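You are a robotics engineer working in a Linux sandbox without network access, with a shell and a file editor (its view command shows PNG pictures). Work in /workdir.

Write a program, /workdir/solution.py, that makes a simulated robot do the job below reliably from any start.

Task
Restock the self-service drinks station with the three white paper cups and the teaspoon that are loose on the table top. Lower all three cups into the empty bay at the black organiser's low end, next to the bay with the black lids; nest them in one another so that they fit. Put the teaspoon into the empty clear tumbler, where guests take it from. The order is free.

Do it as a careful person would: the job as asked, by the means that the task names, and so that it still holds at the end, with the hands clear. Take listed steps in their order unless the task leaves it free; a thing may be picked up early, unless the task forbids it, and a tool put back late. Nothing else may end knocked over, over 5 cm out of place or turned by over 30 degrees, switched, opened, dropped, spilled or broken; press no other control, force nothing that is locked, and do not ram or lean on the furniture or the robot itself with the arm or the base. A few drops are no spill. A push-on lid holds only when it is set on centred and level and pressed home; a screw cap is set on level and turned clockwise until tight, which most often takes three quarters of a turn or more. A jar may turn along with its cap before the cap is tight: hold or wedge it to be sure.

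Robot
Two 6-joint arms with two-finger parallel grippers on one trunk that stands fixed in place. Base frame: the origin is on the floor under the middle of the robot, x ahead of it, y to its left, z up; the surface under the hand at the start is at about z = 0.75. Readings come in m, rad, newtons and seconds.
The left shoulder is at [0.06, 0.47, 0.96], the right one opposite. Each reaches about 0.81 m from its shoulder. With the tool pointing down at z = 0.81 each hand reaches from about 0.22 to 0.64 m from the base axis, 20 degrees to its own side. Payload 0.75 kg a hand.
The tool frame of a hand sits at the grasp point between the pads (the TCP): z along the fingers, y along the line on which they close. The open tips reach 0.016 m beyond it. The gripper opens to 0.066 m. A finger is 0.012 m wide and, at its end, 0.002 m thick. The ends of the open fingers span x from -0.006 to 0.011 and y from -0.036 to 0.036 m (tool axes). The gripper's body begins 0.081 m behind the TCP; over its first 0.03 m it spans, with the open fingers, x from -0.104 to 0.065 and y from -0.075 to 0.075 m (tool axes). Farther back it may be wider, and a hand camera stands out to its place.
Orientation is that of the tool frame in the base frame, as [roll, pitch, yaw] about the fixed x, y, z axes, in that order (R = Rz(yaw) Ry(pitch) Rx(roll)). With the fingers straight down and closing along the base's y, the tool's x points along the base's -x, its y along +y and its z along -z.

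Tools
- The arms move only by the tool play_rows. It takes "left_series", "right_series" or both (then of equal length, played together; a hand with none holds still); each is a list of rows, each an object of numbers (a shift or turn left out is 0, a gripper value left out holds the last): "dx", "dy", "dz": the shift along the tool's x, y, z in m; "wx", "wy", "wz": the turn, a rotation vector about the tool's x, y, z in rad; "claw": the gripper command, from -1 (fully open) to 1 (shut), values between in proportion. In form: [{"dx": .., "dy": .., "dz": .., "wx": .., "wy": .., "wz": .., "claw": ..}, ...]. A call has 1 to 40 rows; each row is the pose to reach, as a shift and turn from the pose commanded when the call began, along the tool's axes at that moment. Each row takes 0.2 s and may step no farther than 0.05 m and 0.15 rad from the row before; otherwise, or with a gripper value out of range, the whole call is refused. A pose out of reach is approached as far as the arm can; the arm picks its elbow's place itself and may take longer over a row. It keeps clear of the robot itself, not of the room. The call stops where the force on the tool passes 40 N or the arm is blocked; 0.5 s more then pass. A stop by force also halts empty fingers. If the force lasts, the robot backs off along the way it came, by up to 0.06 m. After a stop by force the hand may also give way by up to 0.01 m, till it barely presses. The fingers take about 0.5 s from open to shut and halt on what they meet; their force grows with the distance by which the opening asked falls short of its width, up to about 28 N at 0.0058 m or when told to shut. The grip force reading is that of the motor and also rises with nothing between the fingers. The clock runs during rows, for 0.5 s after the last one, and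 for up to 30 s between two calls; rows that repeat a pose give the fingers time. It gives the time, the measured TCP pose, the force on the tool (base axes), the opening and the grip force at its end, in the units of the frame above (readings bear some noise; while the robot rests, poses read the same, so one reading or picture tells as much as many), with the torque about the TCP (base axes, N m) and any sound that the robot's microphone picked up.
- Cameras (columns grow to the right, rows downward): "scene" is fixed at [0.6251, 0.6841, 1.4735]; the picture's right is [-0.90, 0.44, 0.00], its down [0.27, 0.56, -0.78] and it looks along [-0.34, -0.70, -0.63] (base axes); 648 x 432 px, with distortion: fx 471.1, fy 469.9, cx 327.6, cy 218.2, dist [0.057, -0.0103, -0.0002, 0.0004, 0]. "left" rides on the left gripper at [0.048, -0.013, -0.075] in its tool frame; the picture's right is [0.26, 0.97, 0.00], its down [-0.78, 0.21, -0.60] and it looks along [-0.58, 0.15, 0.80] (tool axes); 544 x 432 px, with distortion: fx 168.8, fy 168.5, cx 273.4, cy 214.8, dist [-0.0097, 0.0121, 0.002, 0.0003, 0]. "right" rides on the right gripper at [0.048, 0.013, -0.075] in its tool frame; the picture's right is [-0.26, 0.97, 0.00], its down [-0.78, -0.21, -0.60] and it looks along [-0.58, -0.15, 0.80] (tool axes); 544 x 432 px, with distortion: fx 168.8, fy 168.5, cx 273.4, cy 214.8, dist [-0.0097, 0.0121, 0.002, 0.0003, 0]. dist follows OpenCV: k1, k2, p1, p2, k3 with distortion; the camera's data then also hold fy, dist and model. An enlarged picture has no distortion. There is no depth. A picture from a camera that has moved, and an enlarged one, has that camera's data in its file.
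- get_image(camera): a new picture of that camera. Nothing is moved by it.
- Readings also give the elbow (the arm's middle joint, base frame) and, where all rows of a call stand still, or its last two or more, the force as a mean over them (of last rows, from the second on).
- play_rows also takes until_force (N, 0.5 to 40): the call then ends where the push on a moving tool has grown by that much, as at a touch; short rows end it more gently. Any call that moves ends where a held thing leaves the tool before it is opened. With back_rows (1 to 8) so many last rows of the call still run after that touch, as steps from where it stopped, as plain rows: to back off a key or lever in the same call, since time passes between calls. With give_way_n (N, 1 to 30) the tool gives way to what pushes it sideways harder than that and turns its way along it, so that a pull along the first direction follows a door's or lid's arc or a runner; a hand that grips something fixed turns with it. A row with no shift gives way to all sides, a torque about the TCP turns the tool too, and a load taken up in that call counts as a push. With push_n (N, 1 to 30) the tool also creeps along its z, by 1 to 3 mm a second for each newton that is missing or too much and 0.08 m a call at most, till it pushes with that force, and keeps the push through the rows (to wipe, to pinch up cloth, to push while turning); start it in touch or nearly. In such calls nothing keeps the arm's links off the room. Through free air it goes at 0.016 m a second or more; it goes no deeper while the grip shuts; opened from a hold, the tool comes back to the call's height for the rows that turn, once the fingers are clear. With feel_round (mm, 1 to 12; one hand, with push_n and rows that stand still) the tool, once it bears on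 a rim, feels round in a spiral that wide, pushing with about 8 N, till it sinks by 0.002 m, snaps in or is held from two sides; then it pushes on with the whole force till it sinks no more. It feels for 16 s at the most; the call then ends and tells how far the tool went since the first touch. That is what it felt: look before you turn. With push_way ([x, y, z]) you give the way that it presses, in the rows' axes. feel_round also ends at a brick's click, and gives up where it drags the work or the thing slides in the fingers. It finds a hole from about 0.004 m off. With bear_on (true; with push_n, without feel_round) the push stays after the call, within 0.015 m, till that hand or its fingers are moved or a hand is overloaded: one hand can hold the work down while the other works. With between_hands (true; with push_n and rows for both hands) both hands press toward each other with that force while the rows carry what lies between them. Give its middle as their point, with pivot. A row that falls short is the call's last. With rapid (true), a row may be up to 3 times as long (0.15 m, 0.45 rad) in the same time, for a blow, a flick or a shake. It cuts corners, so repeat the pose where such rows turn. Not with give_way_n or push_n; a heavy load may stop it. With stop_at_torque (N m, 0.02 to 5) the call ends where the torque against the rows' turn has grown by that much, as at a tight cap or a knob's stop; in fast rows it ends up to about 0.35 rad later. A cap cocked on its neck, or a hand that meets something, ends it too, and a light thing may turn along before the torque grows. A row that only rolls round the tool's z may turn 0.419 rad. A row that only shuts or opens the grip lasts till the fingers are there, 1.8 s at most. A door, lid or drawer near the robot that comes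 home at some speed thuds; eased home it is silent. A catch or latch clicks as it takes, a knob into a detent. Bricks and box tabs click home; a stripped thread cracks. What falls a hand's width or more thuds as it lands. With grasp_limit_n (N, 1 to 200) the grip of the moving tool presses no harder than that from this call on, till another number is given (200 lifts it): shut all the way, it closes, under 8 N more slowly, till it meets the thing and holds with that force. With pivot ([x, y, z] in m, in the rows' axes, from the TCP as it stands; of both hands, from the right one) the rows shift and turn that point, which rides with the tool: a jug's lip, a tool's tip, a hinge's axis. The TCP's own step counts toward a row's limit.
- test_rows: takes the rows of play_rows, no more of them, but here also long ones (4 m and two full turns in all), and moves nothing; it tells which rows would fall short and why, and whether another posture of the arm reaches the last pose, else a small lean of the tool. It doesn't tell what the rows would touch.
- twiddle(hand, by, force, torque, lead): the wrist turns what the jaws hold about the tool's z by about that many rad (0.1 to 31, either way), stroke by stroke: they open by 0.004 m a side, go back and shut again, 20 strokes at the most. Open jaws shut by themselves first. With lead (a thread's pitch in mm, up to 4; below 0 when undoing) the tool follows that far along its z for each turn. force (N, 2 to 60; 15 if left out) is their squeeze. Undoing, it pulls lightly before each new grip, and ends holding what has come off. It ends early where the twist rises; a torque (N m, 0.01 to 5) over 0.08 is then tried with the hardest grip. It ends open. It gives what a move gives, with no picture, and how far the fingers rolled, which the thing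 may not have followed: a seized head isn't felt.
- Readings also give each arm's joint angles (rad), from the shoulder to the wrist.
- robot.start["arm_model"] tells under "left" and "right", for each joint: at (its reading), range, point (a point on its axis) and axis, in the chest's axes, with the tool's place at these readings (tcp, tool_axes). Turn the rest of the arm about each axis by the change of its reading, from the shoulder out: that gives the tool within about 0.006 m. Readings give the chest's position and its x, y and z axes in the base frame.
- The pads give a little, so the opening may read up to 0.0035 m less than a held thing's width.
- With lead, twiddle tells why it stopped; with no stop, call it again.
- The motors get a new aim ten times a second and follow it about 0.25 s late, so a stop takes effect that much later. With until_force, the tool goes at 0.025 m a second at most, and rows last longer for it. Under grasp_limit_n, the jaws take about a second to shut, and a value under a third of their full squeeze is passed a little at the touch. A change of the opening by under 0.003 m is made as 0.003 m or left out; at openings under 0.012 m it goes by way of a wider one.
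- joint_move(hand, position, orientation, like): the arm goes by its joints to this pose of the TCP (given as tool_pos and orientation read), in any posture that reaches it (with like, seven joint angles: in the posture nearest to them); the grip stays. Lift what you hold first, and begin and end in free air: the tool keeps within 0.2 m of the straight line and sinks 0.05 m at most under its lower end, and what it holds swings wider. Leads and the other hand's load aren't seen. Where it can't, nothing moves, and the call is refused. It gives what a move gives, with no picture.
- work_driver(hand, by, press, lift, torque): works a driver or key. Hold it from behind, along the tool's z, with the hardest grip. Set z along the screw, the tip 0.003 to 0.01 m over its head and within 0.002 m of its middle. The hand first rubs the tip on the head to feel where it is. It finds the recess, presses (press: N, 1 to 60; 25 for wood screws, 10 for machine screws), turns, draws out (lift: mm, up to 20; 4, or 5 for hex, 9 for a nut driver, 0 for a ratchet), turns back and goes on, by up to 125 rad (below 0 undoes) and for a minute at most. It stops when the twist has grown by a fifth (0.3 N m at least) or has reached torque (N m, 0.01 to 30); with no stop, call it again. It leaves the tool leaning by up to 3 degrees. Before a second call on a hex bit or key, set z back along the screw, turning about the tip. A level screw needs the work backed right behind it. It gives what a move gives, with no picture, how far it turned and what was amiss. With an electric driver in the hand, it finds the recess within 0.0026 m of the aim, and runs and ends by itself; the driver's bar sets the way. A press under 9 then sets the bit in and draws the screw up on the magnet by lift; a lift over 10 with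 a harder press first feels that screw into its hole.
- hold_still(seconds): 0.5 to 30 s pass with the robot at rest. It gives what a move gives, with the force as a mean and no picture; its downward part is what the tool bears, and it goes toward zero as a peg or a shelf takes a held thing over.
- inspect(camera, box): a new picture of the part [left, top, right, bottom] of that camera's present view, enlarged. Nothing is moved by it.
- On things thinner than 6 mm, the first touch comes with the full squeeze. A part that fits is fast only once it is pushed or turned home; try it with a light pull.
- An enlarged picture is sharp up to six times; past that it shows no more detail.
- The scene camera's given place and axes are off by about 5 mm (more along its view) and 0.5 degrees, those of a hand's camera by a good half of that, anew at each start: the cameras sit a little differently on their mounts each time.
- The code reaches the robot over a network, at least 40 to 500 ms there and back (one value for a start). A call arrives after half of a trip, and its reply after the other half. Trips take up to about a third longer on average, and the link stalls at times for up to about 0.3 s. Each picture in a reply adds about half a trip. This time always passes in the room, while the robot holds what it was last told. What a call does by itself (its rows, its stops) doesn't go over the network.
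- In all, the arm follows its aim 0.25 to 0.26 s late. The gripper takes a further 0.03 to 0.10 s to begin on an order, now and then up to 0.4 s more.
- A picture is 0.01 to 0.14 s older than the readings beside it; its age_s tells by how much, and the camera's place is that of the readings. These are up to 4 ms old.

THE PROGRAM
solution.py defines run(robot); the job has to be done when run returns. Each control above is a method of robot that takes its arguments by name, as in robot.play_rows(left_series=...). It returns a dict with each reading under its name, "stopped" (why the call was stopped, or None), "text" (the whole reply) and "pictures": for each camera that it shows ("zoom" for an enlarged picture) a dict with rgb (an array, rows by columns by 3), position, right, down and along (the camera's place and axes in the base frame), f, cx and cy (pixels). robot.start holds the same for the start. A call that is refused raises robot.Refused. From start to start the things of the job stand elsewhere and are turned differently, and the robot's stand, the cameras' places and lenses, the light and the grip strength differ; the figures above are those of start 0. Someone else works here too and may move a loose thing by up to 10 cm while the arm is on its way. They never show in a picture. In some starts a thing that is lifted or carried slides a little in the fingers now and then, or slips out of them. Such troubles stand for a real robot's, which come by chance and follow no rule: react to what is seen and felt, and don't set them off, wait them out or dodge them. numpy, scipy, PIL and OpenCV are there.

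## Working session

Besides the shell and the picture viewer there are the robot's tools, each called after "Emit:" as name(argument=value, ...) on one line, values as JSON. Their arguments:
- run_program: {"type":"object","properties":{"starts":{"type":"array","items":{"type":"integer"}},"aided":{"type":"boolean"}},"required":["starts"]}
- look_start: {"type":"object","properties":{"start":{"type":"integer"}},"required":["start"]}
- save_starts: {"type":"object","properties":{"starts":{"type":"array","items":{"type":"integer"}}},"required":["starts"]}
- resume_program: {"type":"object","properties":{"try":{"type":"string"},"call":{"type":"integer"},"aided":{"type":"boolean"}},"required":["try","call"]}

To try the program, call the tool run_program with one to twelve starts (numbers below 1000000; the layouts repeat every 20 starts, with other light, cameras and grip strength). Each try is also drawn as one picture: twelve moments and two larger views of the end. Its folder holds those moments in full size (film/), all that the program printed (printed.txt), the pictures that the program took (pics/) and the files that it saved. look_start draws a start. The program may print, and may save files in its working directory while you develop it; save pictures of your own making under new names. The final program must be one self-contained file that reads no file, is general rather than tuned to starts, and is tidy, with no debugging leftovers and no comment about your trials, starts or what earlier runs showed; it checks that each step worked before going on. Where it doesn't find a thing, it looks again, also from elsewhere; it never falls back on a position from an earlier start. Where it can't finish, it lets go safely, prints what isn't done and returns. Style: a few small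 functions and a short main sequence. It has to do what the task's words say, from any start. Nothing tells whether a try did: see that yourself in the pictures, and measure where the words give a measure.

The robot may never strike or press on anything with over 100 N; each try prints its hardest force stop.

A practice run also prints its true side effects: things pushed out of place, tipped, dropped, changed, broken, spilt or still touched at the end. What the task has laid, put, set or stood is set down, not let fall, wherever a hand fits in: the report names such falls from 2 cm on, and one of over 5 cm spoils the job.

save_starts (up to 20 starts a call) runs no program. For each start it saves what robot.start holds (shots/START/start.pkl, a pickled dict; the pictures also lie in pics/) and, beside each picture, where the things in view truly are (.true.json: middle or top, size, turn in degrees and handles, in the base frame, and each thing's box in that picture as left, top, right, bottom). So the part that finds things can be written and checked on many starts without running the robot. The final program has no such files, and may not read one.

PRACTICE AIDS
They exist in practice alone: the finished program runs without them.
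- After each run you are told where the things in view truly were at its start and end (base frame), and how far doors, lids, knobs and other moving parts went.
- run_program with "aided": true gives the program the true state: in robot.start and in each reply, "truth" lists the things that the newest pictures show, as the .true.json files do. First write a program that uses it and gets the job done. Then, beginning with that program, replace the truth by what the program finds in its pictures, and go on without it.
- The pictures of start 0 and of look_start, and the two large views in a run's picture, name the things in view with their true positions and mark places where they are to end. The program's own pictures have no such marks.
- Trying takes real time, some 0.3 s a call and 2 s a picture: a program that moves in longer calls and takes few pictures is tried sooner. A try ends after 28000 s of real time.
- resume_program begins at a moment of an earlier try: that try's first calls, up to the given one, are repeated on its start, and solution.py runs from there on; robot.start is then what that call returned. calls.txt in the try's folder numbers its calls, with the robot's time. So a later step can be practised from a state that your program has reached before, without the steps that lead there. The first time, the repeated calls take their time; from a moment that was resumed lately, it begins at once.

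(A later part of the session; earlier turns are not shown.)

Emit:
run_program(starts=[34,14,4,2,13,6,7,12,18,17], aided=true)

```text
start 34: the program ran to its end; ended at 1328 s after 389 calls; force stops 0; side effects: none; picture: runs/017_start34/film.png
truly, at the start (base frame, m): paper cup middle [0.407, 0.131, 0.815], turned -15.0 degrees; front left organiser bay top [0.596, 0.163, 0.753], turned -90.0 degrees; paper cup middle [0.341, 0.307, 0.815], turned -55.0 degrees; paper cup middle [0.275, 0.157, 0.815], turned 8.0 degrees; teaspoon middle [0.232, 0.023, 0.757], turned -70.0 degrees; tumbler middle [0.55, -0.223, 0.796], turned 33.0 degrees; cup lid middle [0.596, 0.037, 0.791], turned 120.0 degrees; cup lid middle [0.596, 0.037, 0.785], turned 30.0 degrees; cup lid middle [0.596, 0.037, 0.779], turned -60.0 degrees; cup lid middle [0.313, 0.481, 0.779], turned -115.0 degrees
truly, at the end (base frame, m): paper cup middle [0.591, 0.162, 0.818], turned -90.0 degrees; front left organiser bay top [0.596, 0.163, 0.753], turned -90.0 degrees; paper cup middle [0.591, 0.162, 0.836], turned -11.0 degrees; paper cup middle [0.591, 0.162, 0.854], turned -109.0 degrees; teaspoon middle [0.187, 0.005, 0.728], turned 17.0 degrees; tumbler middle [0.55, -0.223, 0.796], turned 33.0 degrees; sponge middle [0.285, -0.82, 0.766]; cup lid middle [0.313, 0.481, 0.779], turned -115.0 degrees; cup lid middle [0.313, 0.481, 0.773], turned 178.0 degrees; cup lid middle [0.313, 0.481, 0.767], turned 110.0 degrees; plastic bag middle [0.38, 0.497, 0.773]; cup lid middle [0.44, 0.509, 0.785], turned -48.0 degrees
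302 the right arm stopped: stopped in row 5 (right hand): the held thing left the tool; the commanded pose is now the measured one
389 Done.

start 14: the program ran to its end; ended at 1352 s after 429 calls; force stops 0; side effects: none; picture: runs/017_start14/film.png
truly, at the start (base frame, m): paper cup middle [0.407, 0.131, 0.815], turned -15.0 degrees; front left organiser bay top [0.596, 0.163, 0.753], turned -90.0 degrees; paper cup middle [0.341, 0.307, 0.815], turned -55.0 degrees; paper cup middle [0.275, 0.157, 0.815], turned 8.0 degrees; teaspoon middle [0.232, 0.023, 0.757], turned -70.0 degrees; tumbler middle [0.55, -0.223, 0.796], turned 33.0 degrees; cup lid middle [0.596, 0.037, 0.791], turned 120.0 degrees; cup lid middle [0.596, 0.037, 0.785], turned 30.0 degrees
truly, at the end (base frame, m): paper cup middle [0.596, 0.162, 0.818], turned -65.0 degrees; front left organiser bay top [0.595, 0.163, 0.753], turned -90.0 degrees; paper cup middle [0.595, 0.162, 0.834], turned 138.0 degrees; paper cup middle [0.595, 0.162, 0.85], turned -111.0 degrees; teaspoon middle [0.559, -0.232, 0.817], turned 137.0 degrees; tumbler middle [0.55, -0.223, 0.796], turned 33.0 degrees; sponge middle [0.285, -0.82, 0.766]; cup lid middle [0.313, 0.481, 0.779], turned -115.0 degrees; cup lid middle [0.313, 0.481, 0.773], turned 178.0 degrees; cup lid middle [0.313, 0.481, 0.767], turned 110.0 degrees; plastic bag middle [0.38, 0.497, 0.773]; cup lid middle [0.44, 0.509, 0.785], turned -48.0 degrees; cup lid middle [0.44, 0.509, 0.779], turned -115.0 degrees
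429 Done.

start 4: the program ran to its end; ended at 1199 s after 396 calls; force stops 0; side effects: none; picture: runs/017_start4/film.png
truly, at the start (base frame, m): paper cup middle [0.471, 0.154, 0.815], turned -90.0 degrees; front left organiser bay top [0.596, 0.163, 0.753], turned -90.0 degrees; paper cup middle [0.42, 0.28, 0.815], turned -102.0 degrees; paper cup middle [0.247, 0.198, 0.815], turned 7.0 degrees; teaspoon middle [0.439, 0.039, 0.757], turned 41.0 degrees; tumbler middle [0.548, -0.242, 0.796], turned -5.0 degrees; cup lid middle [0.596, 0.037, 0.791], turned 120.0 degrees; cup lid middle [0.596, 0.037, 0.785], turned 30.0 degrees; cup lid middle [0.596, 0.037, 0.779], turned -60.0 degrees
truly, at the end (base frame, m): paper cup middle [0.605, 0.145, 0.835], turned 160.0 degrees; front left organiser bay top [0.596, 0.163, 0.753], turned -90.0 degrees; paper cup middle [0.605, 0.145, 0.818], turned -170.0 degrees; paper cup middle [0.606, 0.144, 0.851], turned -110.0 degrees; teaspoon middle [0.546, -0.229, 0.817], turned -77.0 degrees; tumbler middle [0.548, -0.242, 0.796], turned -5.0 degrees; sponge middle [0.285, -0.82, 0.766]; cup lid middle [0.313, 0.481, 0.779], turned -115.0 degrees; cup lid middle [0.313, 0.481, 0.773], turned 178.0 degrees; cup lid middle [0.313, 0.481, 0.767], turned 110.0 degrees; plastic bag middle [0.38, 0.497, 0.773]; cup lid middle [0.44, 0.509, 0.785], turned -48.0 degrees
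396 Done.

start 2: the program ran to its end; ended at 1548 s after 519 calls; force stops 0; side effects: none; picture: runs/017_start2/film.png
truly, at the start (base frame, m): paper cup middle [0.394, 0.235, 0.815], turned -88.0 degrees; front left organiser bay top [0.596, 0.213, 0.753], turned -90.0 degrees; paper cup middle [0.417, 0.373, 0.815], turned -113.0 degrees; paper cup middle [0.254, 0.25, 0.815], turned -18.0 degrees; teaspoon middle [0.24, -0.011, 0.757], turned -48.0 degrees; tumbler middle [0.504, -0.198, 0.796], turned 148.0 degrees; cup lid middle [0.44, 0.559, 0.785], turned -48.0 degrees; cup lid middle [0.44, 0.559, 0.779], turned -115.0 degrees; cup lid middle [0.44, 0.559, 0.773], turned 177.0 degrees; plastic bag middle [0.38, 0.547, 0.773]; cup lid middle [0.313, 0.531, 0.779], turned -115.0 degrees; cup lid middle [0.44, 0.559, 0.767], turned 110.0 degrees; cup lid middle [0.313, 0.531, 0.773], turned 178.0 degrees; wooden tray middle [0.378, 0.536, 0.758], turned -90.0 degrees; cup lid middle [0.313, 0.531, 0.767], turned 110.0 degrees; cup lid middle [0.596, 0.087, 0.791], turned 120.0 degrees
truly, at the end (base frame, m): paper cup middle [0.594, 0.214, 0.818], turned -161.0 degrees; paper cup middle [0.593, 0.214, 0.85], turned -98.0 degrees; paper cup middle [0.593, 0.214, 0.834], turned -71.0 degrees; teaspoon middle [0.501, -0.186, 0.818], turned -72.0 degrees; tumbler middle [0.504, -0.198, 0.796], turned 148.0 degrees; sponge middle [0.285, -0.77, 0.766]; cup lid middle [0.313, 0.531, 0.779], turned -115.0 degrees; cup lid middle [0.313, 0.531, 0.773], turned 178.0 degrees; cup lid middle [0.313, 0.531, 0.767], turned 110.0 degrees; plastic bag middle [0.38, 0.547, 0.773]; cup lid middle [0.44, 0.559, 0.785], turned -48.0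 degrees; cup lid middle [0.44, 0.559, 0.779], turned -115.0 degrees; wooden tray middle [0.378, 0.536, 0.758], turned -90.0 degrees; cup lid middle [0.44, 0.559, 0.773], turned 177.0 degrees; cup lid middle [0.44, 0.559, 0.767], turned 110.0 degrees
84 the cup is no longer where it was
519 Done.

start 13: the program ran to its end; ended at 1157 s after 384 calls; force stops 0; side effects: none; picture: runs/017_start13/film.png
truly, at the start (base frame, m): paper cup middle [0.449, 0.175, 0.815], turned -43.0 degrees; front left organiser bay top [0.596, 0.213, 0.753], turned -90.0 degrees; paper cup middle [0.416, 0.331, 0.815], turned -163.0 degrees; paper cup middle [0.264, 0.25, 0.815], turned 13.0 degrees; teaspoon middle [0.312, -0.105, 0.757], turned -143.0 degrees; tumbler middle [0.503, -0.15, 0.796], turned 154.0 degrees; cup lid middle [0.44, 0.559, 0.785], turned -48.0 degrees; cup lid middle [0.313, 0.531, 0.779], turned -115.0 degrees; cup lid middle [0.44, 0.559, 0.779], turned -115.0 degrees; plastic bag middle [0.38, 0.547, 0.773]; cup lid middle [0.313, 0.531, 0.773], turned 178.0 degrees; cup lid middle [0.44, 0.559, 0.773], turned 177.0 degrees; cup lid middle [0.313, 0.531, 0.767], turned 110.0 degrees; cup lid middle [0.44, 0.559, 0.767], turned 110.0 degrees; wooden tray middle [0.378, 0.536, 0.758], turned -89.0 degrees; cup lid middle [0.596, 0.087, 0.791], turned 120.0 degrees
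truly, at the end (base frame, m): paper cup middle [0.594, 0.215, 0.818], turned -89.0 degrees; paper cup middle [0.358, 0.19, 0.787], turned 104.0 degrees; paper cup middle [0.593, 0.215, 0.834], turned 67.0 degrees; teaspoon middle [0.502, -0.137, 0.817], turned -76.0 degrees; tumbler middle [0.503, -0.15, 0.796], turned 154.0 degrees; sponge middle [0.285, -0.77, 0.766]; cup lid middle [0.313, 0.531, 0.779], turned -115.0 degrees; cup lid middle [0.313, 0.531, 0.773], turned 178.0 degrees; cup lid middle [0.313, 0.531, 0.767], turned 110.0 degrees; plastic bag middle [0.38, 0.547, 0.773]; cup lid middle [0.44, 0.559, 0.785], turned -48.0 degrees; cup lid middle [0.44, 0.559, 0.779], turned -115.0 degrees; wooden tray middle [0.378, 0.536, 0.758], turned -89.0 degrees; cup lid middle [0.44, 0.559, 0.773], turned 177.0 degrees; cup lid middle [0.44, 0.559, 0.767], turned 110.0 degrees
152 the cup is no longer where it was
209 the cup is not seen in the left hand
384 Not done: only 2 of the cups seen in the bay

start 6: the program ran to its end; ended at 1323 s after 413 calls; force stops 0; side effects: none; picture: runs/017_start6/film.png
truly, at the start (base frame, m): paper cup middle [0.447, 0.216, 0.815], turned 161.0 degrees; front left organiser bay top [0.596, 0.213, 0.753], turned -90.0 degrees; paper cup middle [0.4, 0.34, 0.815], turned -90.0 degrees; paper cup middle [0.255, 0.25, 0.815], turned -12.0 degrees; teaspoon middle [0.409, 0.068, 0.757], turned -107.0 degrees; tumbler middle [0.471, -0.128, 0.796], turned -84.0 degrees; cup lid middle [0.313, 0.531, 0.779], turned -115.0 degrees; cup lid middle [0.313, 0.531, 0.773], turned 178.0 degrees; cup lid middle [0.313, 0.531, 0.767], turned 110.0 degrees; plastic bag middle [0.38, 0.547, 0.773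]; cup lid middle [0.44, 0.559, 0.785], turned -48.0 degrees; cup lid middle [0.44, 0.559, 0.779], turned -115.0 degrees; cup lid middle [0.44, 0.559, 0.773], turned 177.0 degrees; wooden tray middle [0.378, 0.536, 0.758], turned -90.0 degrees; cup lid middle [0.44, 0.559, 0.767], turned 110.0 degrees; cup lid middle [0.596, 0.087, 0.791], turned 120.0 degrees
truly, at the end (base frame, m): paper cup middle [0.594, 0.213, 0.85], turned -17.0 degrees; paper cup middle [0.594, 0.213, 0.818], turned -168.0 degrees; paper cup middle [0.594, 0.213, 0.834], turned -60.0 degrees; teaspoon middle [0.472, -0.141, 0.817], turned 102.0 degrees; tumbler middle [0.471, -0.128, 0.796], turned -84.0 degrees; sponge middle [0.285, -0.77, 0.766]; cup lid middle [0.313, 0.531, 0.779], turned -115.0 degrees; cup lid middle [0.313, 0.531, 0.773], turned 178.0 degrees; cup lid middle [0.313, 0.531, 0.767], turned 110.0 degrees; plastic bag middle [0.38, 0.547, 0.773]; cup lid middle [0.44, 0.559, 0.785], turned -48.0 degrees; cup lid middle [0.44, 0.559, 0.779], turned -115.0 degrees; wooden tray middle [0.378, 0.536, 0.758], turned -90.0 degrees; cup lid middle [0.44, 0.559, 0.773], turned 177.0 degrees; cup lid middle [0.44, 0.559, 0.767], turned 110.0 degrees
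98 the cup is not seen in the left hand
413 Done.

start 7: the program ran to its end; ended at 1912 s after 572 calls; force stops 0; side effects: none; picture: runs/017_start7/film.png
truly, at the start (base frame, m): paper cup middle [0.46, 0.2, 0.815], turned -99.0 degrees; front left organiser bay top [0.596, 0.213, 0.753], turned -90.0 degrees; paper cup middle [0.418, 0.333, 0.815], turned -63.0 degrees; paper cup middle [0.289, 0.234, 0.815], turned -166.0 degrees; teaspoon middle [0.299, 0.142, 0.757], turned -171.0 degrees; tumbler middle [0.565, -0.047, 0.796], turned 40.0 degrees; cup lid middle [0.515, -0.625, 0.758], turned 10.0 degrees; cup lid middle [0.515, -0.75, 0.758], turned -60.0 degrees; sponge middle [0.285, -0.77, 0.766]; cup lid middle [0.313, 0.531, 0.779], turned -115.0 degrees; cup lid middle [0.313, 0.531, 0.773], turned 178.0 degrees
truly, at the end (base frame, m): paper cup middle [0.594, 0.209, 0.818], turned -134.0 degrees; front left organiser bay top [0.596, 0.213, 0.753], turned -90.0 degrees; paper cup middle [0.594, 0.209, 0.834], turned 115.0 degrees; paper cup middle [0.593, 0.209, 0.85], turned 135.0 degrees; teaspoon middle [0.573, -0.057, 0.817], turned 122.0 degrees; tumbler middle [0.565, -0.047, 0.796], turned 40.0 degrees; sponge middle [0.285, -0.77, 0.766]; cup lid middle [0.313, 0.531, 0.779], turned -115.0 degrees; cup lid middle [0.313, 0.531, 0.773], turned 178.0 degrees; cup lid middle [0.313, 0.531, 0.767], turned 110.0 degrees; plastic bag middle [0.38, 0.547, 0.773]; cup lid middle [0.44, 0.559, 0.785], turned -48.0 degrees; cup lid middle [0.44, 0.559, 0.779], turned -115.0 degrees; wooden tray middle [0.378, 0.536, 0.758], turned -89.0 degrees; cup lid middle [0.44, 0.559, 0.773], turned 177.0 degrees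; cup lid middle [0.44, 0.559, 0.767], turned 110.0 degrees
90 the cup is no longer where it was
221 the stack is no longer where it was
224 the stack is no longer where it was
442 the tumbler is no longer where it was
445 the tumbler is no longer where it was
572 Done.

start 12: the program ran to its end; ended at 2174 s after 641 calls; force stops 0; side effects: none; picture: runs/017_start12/film.png
truly, at the start (base frame, m): paper cup middle [0.441, 0.156, 0.815], turned 180.0 degrees; front left organiser bay top [0.596, 0.163, 0.753], turned -90.0 degrees; paper cup middle [0.404, 0.322, 0.815], turned -82.0 degrees; paper cup middle [0.233, 0.273, 0.815], turned 93.0 degrees; teaspoon middle [0.242, 0.059, 0.757], turned 79.0 degrees; tumbler middle [0.55, -0.207, 0.796], turned 14.0 degrees; cup lid middle [0.515, -0.675, 0.758], turned 10.0 degrees; cup lid middle [0.313, 0.481, 0.779], turned -115.0 degrees; cup lid middle [0.313, 0.481, 0.773], turned 178.0 degrees; cup lid middle [0.313, 0.481, 0.767], turned 110.0 degrees; plastic bag middle [0.38, 0.497, 0.773]; cup lid middle [0.44, 0.509, 0.785], turned -48.0 degrees; wooden tray middle [0.378, 0.486, 0.758], turned -89.0 degrees; cup lid middle [0.44, 0.509, 0.779], turned -115.0 degrees; cup lid middle [0.44, 0.509, 0.773], turned 177.0 degrees; cup lid middle [0.44, 0.509, 0.767], turned 110.0 degrees
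truly, at the end (base frame, m): paper cup middle [0.595, 0.166, 0.818], turned -73.0 degrees; front left organiser bay top [0.596, 0.163, 0.753], turned -90.0 degrees; paper cup middle [0.595, 0.166, 0.852], turned -40.0 degrees; paper cup middle [0.595, 0.165, 0.836], turned 30.0 degrees; teaspoon middle [0.564, -0.207, 0.82], turned 142.0 degrees; tumbler middle [0.548, -0.205, 0.796], turned 14.0 degrees; sponge middle [0.285, -0.82, 0.766]; cup lid middle [0.313, 0.481, 0.779], turned -115.0 degrees; cup lid middle [0.313, 0.481, 0.773], turned 178.0 degrees; cup lid middle [0.313, 0.481, 0.767], turned 110.0 degrees; plastic bag middle [0.38, 0.497, 0.773]; cup lid middle [0.44, 0.509, 0.785], turned -48.0 degrees; cup lid middle [0.44, 0.509, 0.779], turned -115.0 degrees
170 the left arm cannot reach a pose
641 Not done: the teaspoon not seen in the tumbler

start 18: the program ran to its end; ended at 1095 s after 345 calls; force stops 0; side effects: none; picture: runs/017_start18/film.png
truly, at the start (base frame, m): paper cup middle [0.421, 0.133, 0.815], turned -84.0 degrees; front left organiser bay top [0.596, 0.163, 0.753], turned -90.0 degrees; paper cup middle [0.408, 0.284, 0.815], turned 64.0 degrees; paper cup middle [0.25, 0.268, 0.815], turned 130.0 degrees; teaspoon middle [0.411, 0.014, 0.757], turned -15.0 degrees; tumbler middle [0.473, -0.25, 0.796], turned -9.0 degrees; cup lid middle [0.596, 0.037, 0.791], turned 120.0 degrees; cup lid middle [0.596, 0.037, 0.785], turned 30.0 degrees; cup lid middle [0.313, 0.481, 0.779], turned -115.0 degrees
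truly, at the end (base frame, m): paper cup middle [0.597, 0.165, 0.818], turned -143.0 degrees; front left organiser bay top [0.596, 0.163, 0.753], turned -90.0 degrees; paper cup middle [0.368, 0.226, 0.787], turned 94.0 degrees; paper cup middle [0.597, 0.165, 0.836], turned 69.0 degrees; teaspoon middle [0.464, -0.241, 0.817], turned -44.0 degrees; tumbler middle [0.473, -0.25, 0.796], turned -9.0 degrees; sponge middle [0.285, -0.82, 0.766]; cup lid middle [0.313, 0.481, 0.779], turned -115.0 degrees; cup lid middle [0.313, 0.481, 0.773], turned 178.0 degrees; cup lid middle [0.313, 0.481, 0.767], turned 110.0 degrees; plastic bag middle [0.38, 0.497, 0.773]; cup lid middle [0.44, 0.509, 0.785], turned -48.0 degrees; cup lid middle [0.44, 0.509, 0.779], turned -115.0 degrees
168 the cup is not seen in the left hand
345 Not done: only 2 of the cups seen in the bay

start 17: the program ran to its end; ended at 1449 s after 464 calls; force stops 0; side effects: none; picture: runs/017_start17/film.png
truly, at the start (base frame, m): paper cup middle [0.453, 0.201, 0.815], turned -27.0 degrees; front left organiser bay top [0.596, 0.213, 0.753], turned -90.0 degrees; paper cup middle [0.4, 0.355, 0.815], turned -4.0 degrees; paper cup middle [0.288, 0.287, 0.815], turned -100.0 degrees; teaspoon middle [0.322, -0.028, 0.757], turned -171.0 degrees; tumbler middle [0.508, -0.102, 0.796], turned 167.0 degrees; cup lid middle [0.313, 0.531, 0.779], turned -115.0 degrees; cup lid middle [0.313, 0.531, 0.773], turned 178.0 degrees; cup lid middle [0.313, 0.531, 0.767], turned 110.0 degrees; plastic bag middle [0.38, 0.547, 0.773]; cup lid middle [0.44, 0.559, 0.785], turned -48.0 degrees; wooden tray middle [0.378, 0.536, 0.758], turned -89.0 degrees; cup lid middle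 [0.44, 0.559, 0.779], turned -115.0 degrees; cup lid middle [0.44, 0.559, 0.773], turned 177.0 degrees; cup lid middle [0.44, 0.559, 0.767], turned 110.0 degrees; cup lid middle [0.596, 0.087, 0.791], turned 120.0 degrees
truly, at the end (base frame, m): paper cup middle [0.595, 0.214, 0.818], turned -72.0 degrees; paper cup middle [0.595, 0.214, 0.835], turned -80.0 degrees; paper cup middle [0.594, 0.214, 0.851], turned -147.0 degrees; teaspoon middle [0.562, -0.039, 0.757], turned 168.0 degrees; tumbler middle [0.508, -0.102, 0.796], turned 167.0 degrees; sponge middle [0.285, -0.77, 0.766]; cup lid middle [0.313, 0.531, 0.779], turned -115.0 degrees; cup lid middle [0.313, 0.531, 0.773], turned 178.0 degrees; cup lid middle [0.313, 0.531, 0.767], turned 110.0 degrees; plastic bag middle [0.38, 0.547, 0.773]; cup lid middle [0.44, 0.559, 0.785], turned -48.0 degrees; cup lid middle [0.44, 0.559, 0.779], turned -115.0 degrees; wooden tray middle [0.378, 0.536, 0.758], turned -89.0 degrees; cup lid middle [0.44, 0.559, 0.773], turned 177.0 degrees; cup lid middle [0.44, 0.559, 0.767], turned 110.0 degrees
166 the stack is no longer where it was
169 the stack is no longer where it was
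293 the cup is no longer where it was
420 the tumbler is no longer where it was
423 the tumbler is no longer where it was
423 the right hand cannot bring the teaspoon to the table
423 the right hand cannot bring the teaspoon to the table
423 the right hand cannot bring the teaspoon to the table
464 Not done: the teaspoon not seen in the tumbler
```

```bash
cd /workdir; grep -c SHORT runs/017*/log.txt; grep SHORT runs/017*/log.txt | cut -c1-250; echo; tail -32 runs/017_start34/log.txt | cut -c1-300; echo; grep -v truth runs/017_start14/log.txt | tail -24 | cut -c1-260
```

```text
runs/017_start12/log.txt:0
runs/017_start13/log.txt:0
runs/017_start14/log.txt:0
runs/017_start17/log.txt:0
runs/017_start18/log.txt:0
runs/017_start2/log.txt:0
runs/017_start34/log.txt:0
runs/017_start4/log.txt:0
runs/017_start6/log.txt:0
runs/017_start7/log.txt:0

  [19] call 235 cup_rim d [  0   1   2 -26   3   0] at [0.589 0.162 0.902] score [0.79] w 0.0022
  [20] call 237 cup d [ 1  0 -3 -5  8  0] at [0.589 0.162 1.045] score [0.88 0.84] w 0.0022
      truth 239 play_rows paper cup [0.592 0.163 0.895] tilt 0 yaw -109.0 [0.83, 0.96]
  [21] call 241 cup d [ 0  2  3  2 -4  0] at [0.589 0.163 0.962] score [0.71 0.66] w 0.0022
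      truth 242 play_rows paper cup [0.591 0.161 0.885] tilt 0 yaw -109.0 [0.82, 0.95]
      truth 243 play_rows paper cup [0.591 0.162 0.818] tilt 0 yaw -90.0 [0.753, 0.883]
      truth 243 play_rows paper cup [0.591 0.161 0.836] tilt 0 yaw -11.0 [0.771, 0.901]
      truth 243 play_rows paper cup [0.592 0.16  0.868] tilt 1 yaw -109.0 [0.803, 0.934]
      truth 244 play_rows paper cup [0.592 0.162 0.857] tilt 0 yaw -109.0 [0.792, 0.922]
  settled [-0.5  1.4 -0.2  0.8 -6.7  2.7]
      truth 245 play_rows paper cup [0.591 0.162 0.854] tilt 0 yaw -109.0 [0.789, 0.919]
  grip 0.022 call 245 w 0.0221 tool [0.548 0.15  0.923] q [ 0.448  0.515  1.462  0.665  0.674 -1.333] F [-3.8, 1.4, -0.5] widths [0.0022, 0.0022, 0.0022, 0.0022, 0.0022, 0.0022, 0.0022, 0.0022, 0.0022]
[22] call 281 t 895 cpu 26 cups stack [0.589 0.16  0.918] bay [0.593 0.162 0.753] tumbler [ 0.545 -0.226  0.841] spoon [0.227 0.022 0.75 ] Spoon scores [0.57 0.29] [0.99 0.32] [0.88 0.37] [0.89 0.34] [0.89 0.34] 
   barred 282
   barred 283
   barred 284
  plan teaspoon table right q [ 1.117  0.79   1.388  0.527  0.86  -1.051] tool z [-0.343 -0.187 -0.921] at [-0.012  0.     0.005] cpu 67
  [23] call 291 spoon d [ 0  0  0  0  0 -2] at [0.228 0.022 0.75 ] score [1.21] w 0.0192
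  [24] call 294 spoon d [ 0  0  0  0  0 -6] at [0.227 0.022 0.75 ] score [1.17] w 0.0192
  settled [ 0.2  0.9  1.2  9.3 -5.9  8.2]
  grip 0 call 298 w 0.0051 tool [0.227 0.033 0.771] q [ 1.118  0.787  1.392  0.526  0.851 -1.04 ] F [-1.1, -2.1, 5.8] widths [0.0051]
      truth 299 play_rows teaspoon [0.23  0.019 0.768] tilt 1 yaw -67.0 [0.761, 0.776]
  [25] call 301 spoon d [ 0  0 -1 37  2 50] at [0.226 0.019 0.761] score [0.5  0.46] w 0.0051
   STOP 302 stopped in row 5 (right hand): the held thing left the tool; the commanded pose is now the measured one | t: 969.0 left_tool_pos: [0.2101, 0.6943, 1.1234] left_orientation: [3.121, -0.005, -2.136] left_ft_force: [0.2, 0.2, 0.6] left_torque: [0.0, 0.02, 0.04] left_width: 0.0224 left_grasp
      truth 302 play_rows teaspoon [0.185 0.012 0.729] tilt 56 yaw -11.0 [0.666, 0.792]
>> 302 the right arm stopped: stopped in row 5 (right hand): the held thing left the tool; the commanded pose is now the measured one
      truth 303 play_rows teaspoon [0.186 0.009 0.728] tilt 59 yaw -2.0 [0.663, 0.793]
      truth 304 play_rows teaspoon [0.187 0.004 0.728] tilt 58 yaw 21.0 [0.664, 0.792]
[26] call 337 t 1086 cpu 71 cups stack [0.589 0.16  0.918] bay [0.593 0.162 0.753] tumbler [ 0.545 -0.225  0.841] spoon None Spoon scores [0.57 0.24] [0.99 0.37] [0.88 0.48] [0.37 0.34] [0.42 0.38] [0.42 0.39] [0.42 0.39] [0.42 0.39] INCOMPLETE
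[27] call 363 t 1201 cpu 127 cups stack [0.589 0.16  0.918] bay [0.593 0.162 0.753] tumbler [ 0.545 -0.226  0.841] spoon None Spoon scores [0.66 0.27] [1.   0.39] [0.89 0.48] [0.47 0.35] [0.5  0.48] [0.5  0.48] [0.5  0.48] [0.5  0.48] INCOMPLETE
[28] call 389 t 1327 cpu 165 cups stack [0.589 0.16  0.918] bay [0.592 0.162 0.753] tumbler [ 0.545 -0.226  0.841] spoon [ 0.54  -0.21   0.805] Spoon scores [0.68 0.34] [1.   0.38] [0.95 0.5 ] [0.41 0.4 ] [0.57 0.52] [0.57 0.52] [0.57 0.52] [0.57 0.52] 
>> 389 Done.

  plan teaspoon table right q [ 1.173  0.871  1.192  0.304  1.063 -0.839] tool z [-0.149 -0.196 -0.969] at [-0.012  0.     0.004] cpu 65
  [23] call 301 spoon d [ 1  1  0  0  0 -9] at [0.226 0.027 0.75 ] score [1.23] w 0.019
  [24] call 304 spoon d [0 0 0 0 0 1] at [0.226 0.027 0.75 ] score [1.26] w 0.019
  settled [ -1.4  -3.5  -1.4 -15.3   6.7   1.6]
  grip 0 call 308 w 0.0053 tool [0.223 0.04  0.768] q [ 1.173  0.875  1.19   0.305  1.061 -0.829] F [-0.2, -3.0, 5.6] widths [0.0053]
  [25] call 311 spoon d [-1  3  0 10 36 28] at [0.22  0.024 0.757] score [0.53 0.5 ] w 0.0053
  [26] call 315 spoon d [  0  -1  -1  26 -96  13] at [ 0.301 -0.12   0.801] score [0.71 0.65] w 0.0053
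  [27] call 319 spoon d [  1   1   2  19 -20 -11] at [ 0.302 -0.117  0.788] score [0.6  0.54] w 0.0053
  settled [ 0.7  0.9  1.   7.8 -5.1 -3. ]
  grip 0.022 call 323 w 0.0224 tool [ 0.302 -0.108  0.77 ] q [ 0.861  0.664  1.625  0.336  0.981 -1.067] F [-8.8, -10.2, 4.8] widths [0.0053, 0.0053, 0.0053, 0.0053, 0.0053, 0.0053, 0.0053, 0.0053]
[28] call 361 t 1136 cpu 24 cups stack [0.59  0.163 0.914] bay [0.591 0.165 0.753] tumbler [ 0.542 -0.222  0.841] spoon [ 0.299 -0.122  0.75 ] Spoon scores [0.55 0.26] [0.96 0.36] [0.89 0.5 ] [0.77 0.36] [0.77 0.36] 
  plan teaspoon tumbler right q [ 1.111  0.716  1.531 -0.195  1.071 -0.59 ] tool z [ 0.296 -0.    -0.955] at [-0.019  0.     0.003] cpu 6
  [29] call 367 spoon d [1 0 0 0 0 2] at [ 0.3   -0.121  0.75 ] score [1.23] w 0.0194
  [30] call 370 spoon d [  0   1   0   0   0 -16] at [ 0.3   -0.121  0.75 ] score [1.29] w 0.0194
  settled [-1.  -1.1 -1.2 -8.5  4.   1.6]
  grip 0 call 374 w 0.0061 tool [ 0.293 -0.095  0.765] q [ 1.109  0.726  1.518 -0.198  1.078 -0.583] F [2.3, 4.4, 8.8] widths [0.0061]
  [31] call 377 spoon d [-2  0  0 -8 57 -4] at [ 0.296 -0.124  0.764] score [0.84 0.59] w 0.0061
  [32] call 381 tumbler_rim d [1 1 0 0 0 0] at [ 0.543 -0.221  0.841] score [1.08] w 0.0061
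  [33] call 383 spoon d [ -1  -2  -1 -59 -24 -39] at [ 0.556 -0.237  0.922] score [1.03 1.02] w 0.0061
  [34] call 387 spoon d [ 0 -1  0 11 -1  0] at [ 0.556 -0.237  0.861] score [1.   0.94] w 0.0061
  settled [-1.   0.6 -0.2 -1.2 -4.6  3.5]
  grip 0.022 call 391 w 0.022 tool [ 0.551 -0.231  0.856] q [ 0.728  0.773  1.3   -0.905  1.172  1.96 ] F [-11.6, -12.0, 4.3] widths [0.0061, 0.0061, 0.0061, 0.0061, 0.0061, 0.0061, 0.0061, 0.0061]
[35] call 429 t 1352 cpu 47 cups stack [0.59  0.163 0.914] bay [0.59  0.165 0.753] tumbler [ 0.542 -0.222  0.841] spoon [ 0.556 -0.232  0.812] Spoon scores [0.53 0.26] [0.92 0.38] [0.92 0.49] [0.33 0.32] [0.78 0.76] [0.78 0.76] 
>> 429 Done.
```

View /workdir/runs/017_start34/film.png

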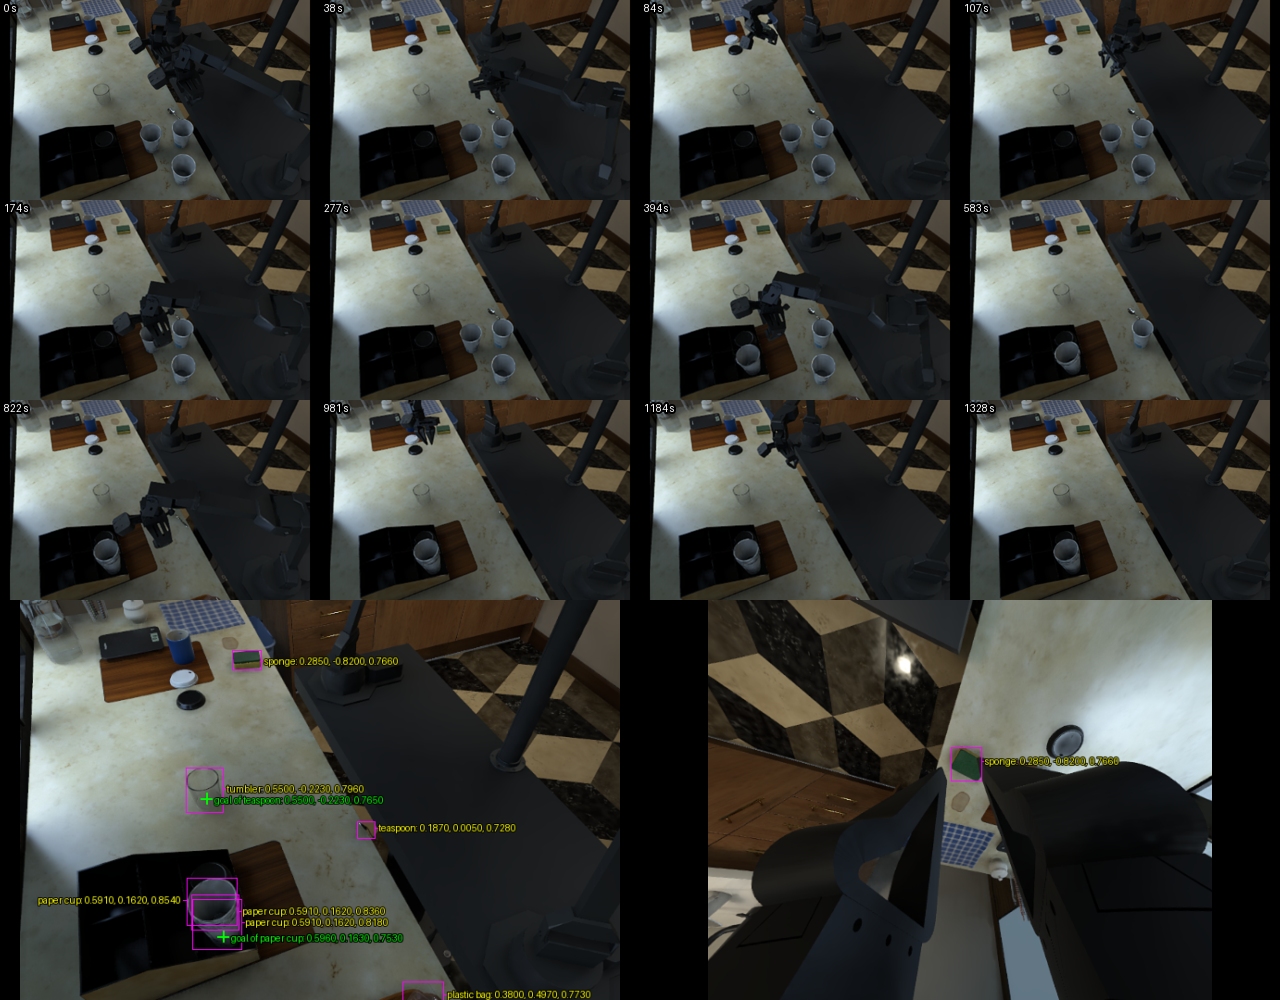

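```bash
cd /workdir; grep -B6 -A3 "held thing left" runs/0{08,09,10,11,12}*/log.txt | grep -v "^--" | cut -c6-230 | grep -v "cup_rim\|settled" | awk 'length<400' | head -60
```

```text
009_start1/log.txt-  [23] call 269 spoon d [0 0 0 0 0 6] at [ 0.267 -0.048  0.75 ] score [1.28] w 0.0202
009_start1/log.txt-  [24] call 272 spoon d [ 0  0  0  0  0 -3] at [ 0.266 -0.048  0.75 ] score [1.12] w 0.0202
009_start1/log.txt-  grip 0 call 276 w 0.0062 tool [ 0.256 -0.058  0.767] q [1.122 0.728 1.486 0.016 1.062 0.292] F [-6.4, -12.1, 3.7] widths [0.0062]
009_start1/log.txt-      truth 277 play_rows teaspoon [ 0.267 -0.053  0.763] tilt 2 yaw 47.0 [0.754, 0.771]
009_start1/log.txt-  [25] call 279 spoon d [   2    0   -1  -87 -106   -7] at [ 0.266 -0.052  0.754] score [1.06 1.05] w 0.0062
009_start1/log.txt:   STOP 280 stopped in row 19 (right hand): the held thing left the tool; the commanded pose is now the measured one | t: 914.9 left_tool_pos: [0.2157, 0.6874, 1.127] left_orientation: [-3.117, -0.019, -2.2
009_start1/log.txt-      truth 280 play_rows teaspoon [ 0.149 -0.212  0.078] tilt 152 yaw 113.0 [0.041, 0.116]
009_start1/log.txt:>> 280 the right arm stopped: stopped in row 19 (right hand): the held thing left the tool; the commanded pose is now the measured one
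009_start1/log.txt-      truth 281 play_rows teaspoon [ 0.157 -0.235  0.027] tilt 152 yaw 107.0 [-0.012, 0.067]
009_start1/log.txt-[26] call 314 t 1024 cpu 39 cups stack [0.596 0.215 0.913] bay [0.594 0.216 0.753] tumbler [ 0.592 -0.119  0.84 ] spoon None scores [0.5  0.24] [0.99 0.25] [0.87 0.55] [0.48 0.34] INCOMPLETE
009_start1/log.txt-[27] call 337 t 1134 cpu 55 cups stack [0.596 0.215 0.913] bay [0.594 0.216 0.753] tumbler [ 0.592 -0.12   0.84 ] spoon None scores [0.65 0.23] [1.   0.37] [0.91 0.65] [0.46 0.45] INCOMPLETE
009_start15/log.txt-  [25] call 294 spoon d [-1  0  0  0  0  5] at [0.448 0.02  0.75 ] score [1.35] w 0.0204
009_start15/log.txt-  [26] call 297 spoon d [0 0 0 0 0 3] at [0.448 0.02  0.75 ] score [0.98] w 0.0204
009_start15/log.txt-  grip 0 call 301 w 0.0059 tool [0.463 0.035 0.768] q [0.77  0.961 1.012 0.145 0.997 1.326] F [-13.6, 13.9, 3.9] widths [0.0059]
009_start15/log.txt-      truth 302 play_rows teaspoon [0.443 0.026 0.757] tilt 3 yaw -151.0 [0.749, 0.765]
009_start15/log.txt-  [27] call 304 spoon d [  0   2   0  58  23 -33] at [0.442 0.027 0.749] score [0.86 0.85] w 0.0059
009_start15/log.txt:   STOP 305 stopped in row 5 (left hand): the held thing left the tool; the commanded pose is now the measured one | t: 993.1 left_tool_pos: [0.4587, 0.0523, 0.8162] left_orientation: [-2.974, -0.096, -2.5
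009_start15/log.txt-      truth 305 play_rows teaspoon [0.441 0.034 0.757] tilt 18 yaw -150.0 [0.746, 0.769]
009_start15/log.txt:>> 305 the left arm stopped: stopped in row 5 (left hand): the held thing left the tool; the commanded pose is now the measured one
009_start15/log.txt-[28] call 337 t 1096 cpu 32 cups stack [0.595 0.215 0.914] bay [0.595 0.214 0.753] tumbler [ 0.468 -0.147  0.841] spoon [0.441 0.035 0.75 ] scores [0.7  0.26] [0.91 0.32] [0.96 0.95] [0.81 0.42] 
009_start15/log.txt-  plan teaspoon table left q [0.752 0.911 1.109 0.167 0.95  1.233] tool z [ 0.     0.199 -0.98 ] cpu 36
009_start15/log.txt-  [29] call 341 spoon d [  3   2   0   0   0 -11] at [0.444 0.037 0.75 ] score [1.19] w 0.0204
011_start0/log.txt-  [4] call 94 spoon d [ 0  1  0  0  0 13] at [ 0.337 -0.112  0.75 ] score [1.06] w 0.0204
011_start0/log.txt-  [5] call 97 spoon d [-2 -1  0  0  0 12] at [ 0.335 -0.113  0.75 ] score [1.19] w 0.0204
011_start0/log.txt-  grip 0 call 101 w 0.0048 tool [ 0.341 -0.113  0.768] q [ 0.945  0.612  1.716 -0.18   0.718  0.988] F [-2.6, -5.8, 4.0] widths [0.0048]
011_start0/log.txt-      truth 102 play_rows teaspoon [ 0.343 -0.113  0.776] tilt 13 yaw -179.0 [0.765, 0.786]
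011_start0/log.txt-  [6] call 104 spoon d [  2   3   1 276  -7 -43] at [ 0.337 -0.111  0.769] score [1.11 1.05] w 0.0048
011_start0/log.txt:   STOP 105 stopped in row 5 (right hand): the held thing left the tool; the commanded pose is now the measured one | t: 351.8 left_tool_pos: [0.2014, 0.7003, 1.1274] left_orientation: [3.084, 0.051, -2.12]
011_start0/log.txt-      truth 105 play_rows teaspoon [ 0.357 -0.106  0.757] tilt 18 yaw -177.0 [0.746, 0.769]
011_start0/log.txt:>> 105 the right arm stopped: stopped in row 5 (right hand): the held thing left the tool; the commanded pose is now the measured one
011_start0/log.txt-  grip 0.022 call 106 w 0.0218 tool [ 0.34  -0.114  0.831] q [ 0.948  0.484  1.686 -0.159  0.888  0.955] F [-0.9, -4.0, 0.2] widths [0.0048, 0.0]
011_start0/log.txt-TRUE 2 ([0.357, -0.106, 0.757], 18, -177.0, [0.746, 0.769])
011_start0/log.txt-  grip at [-0.004  0.     0.001] [ 0.  0. -1.]
011_start0/log.txt-  [11] call 140 spoon d [ -2   0   0   0   0 -59] at [ 0.414 -0.113  0.75 ] score [1.14] w 0.02
011_start0/log.txt-  [12] call 143 spoon d [ 2 -1  0  0  0 -2] at [ 0.416 -0.114  0.75 ] score [1.22] w 0.02
011_start0/log.txt-  grip 0 call 147 w 0.0052 tool [ 0.419 -0.118  0.768] q [ 0.826  0.809  1.319 -0.172  1.048  1.872] F [-9.2, -12.2, 4.3] widths [0.0052]
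011_start0/log.txt-      truth 148 play_rows teaspoon [ 0.418 -0.116  0.769] tilt 19 yaw 126.0 [0.757, 0.782]
011_start0/log.txt-  [13] call 150 spoon d [   3   -1   -1  120 -200  -36] at [ 0.415 -0.118  0.761] score [0.96 0.89] w 0.0052
011_start0/log.txt:   STOP 151 stopped in row 4 (right hand): the held thing left the tool; the commanded pose is now the measured one | t: 485.2 left_tool_pos: [0.2015, 0.7003, 1.1273] left_orientation: [3.084, 0.049, -2.121
011_start0/log.txt-      truth 151 play_rows teaspoon [ 0.416 -0.117  0.757] tilt 5 yaw 122.0 [0.749, 0.765]
011_start0/log.txt:>> 151 the right arm stopped: stopped in row 4 (right hand): the held thing left the tool; the commanded pose is now the measured one
011_start0/log.txt-  grip 0.022 call 152 w 0.0218 tool [ 0.415 -0.122  0.819] q [ 0.829  0.718  1.304 -0.167  1.177  1.845] F [4.4, 6.6, 1.2] widths [0.0052, 0.0]
011_start0/log.txt-TRUE 4 ([0.416, -0.117, 0.757], 5, 122.0, [0.749, 0.765])
011_start0/log.txt-  grip at [-0.004  0.     0.002] [-0.149  0.    -0.989]
011_start17/log.txt-  [2] call 81 spoon d [0 0 0 0 0 7] at [ 0.323 -0.028  0.75 ] score [1.24] w 0.02
011_start17/log.txt-  [3] call 84 spoon d [0 0 0 0 0 1] at [ 0.323 -0.028  0.75 ] score [1.19] w 0.02
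011_start17/log.txt-  grip 0 call 88 w 0.0052 tool [ 0.327 -0.026  0.768] q [ 1.062  0.775  1.385 -0.125  0.921  1.017] F [-4.3, -6.1, 4.6] widths [0.0052]
011_start17/log.txt-      truth 89 play_rows teaspoon [ 0.32  -0.032  0.768] tilt 3 yaw -170.0 [0.759, 0.777]
011_start17/log.txt-  [4] call 91 spoon d [  4   0   0 -12 -94  12] at [ 0.322 -0.032  0.761] score [1.05 1.  ] w 0.0052
011_start17/log.txt:   STOP 92 stopped in row 10 (right hand): the held thing left the tool; the commanded pose is now the measured one | t: 305.2 left_tool_pos: [0.213, 0.6911, 1.1252] left_orientation: [-3.122, -0.009, -2.2
011_start17/log.txt-      truth 92 play_rows teaspoon [0.414 0.031 0.757] tilt 18 yaw -125.0 [0.746, 0.769]
011_start17/log.txt:>> 92 the right arm stopped: stopped in row 10 (right hand): the held thing left the tool; the commanded pose is now the measured one
011_start17/log.txt-  grip 0.022 call 93 w 0.022 tool [ 0.325 -0.031  0.872] q [ 1.06   0.605  1.314 -0.106  1.186  0.98 ] F [4.6, 8.7, 2.7] widths [0.0052, 0.0]
011_start17/log.txt-TRUE 1 ([0.414, 0.031, 0.757], 18, -125.0, [0.746, 0.769])
011_start17/log.txt-  grip at [-0.004  0.     0.002] [ 0.296  0.    -0.955]
012_start32/log.txt-  [23] call 260 spoon d [ 0  0  0  0  0 10] at [0.239 0.052 0.75 ] score [1.26] w 0.0199
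012_start32/log.txt-  [24] call 263 spoon d [ 0  0  0  0  0 -2] at [0.239 0.051 0.75 ] score [1.4] w 0.0199
012_start32/log.txt-  grip 0 call 267 w 0.0055 tool [0.238 0.031 0.769] q [1.12  0.745 1.481 0.495 0.671 2.564] F [-0.9, -2.6, 4.0] widths [0.0055]
012_start32/log.txt-      truth 268 play_rows teaspoon [0.242 0.053 0.767] tilt 5 yaw 77.0 [0.757, 0.776]
012_start32/log.txt-  [25] call 270 spoon d [  2   0   0  13  -5 -26] at [0.239 0.046 0.76 ] score [0.73 0.67] w 0.0055grep: runs/008*/log.txt: No such file or directory
```

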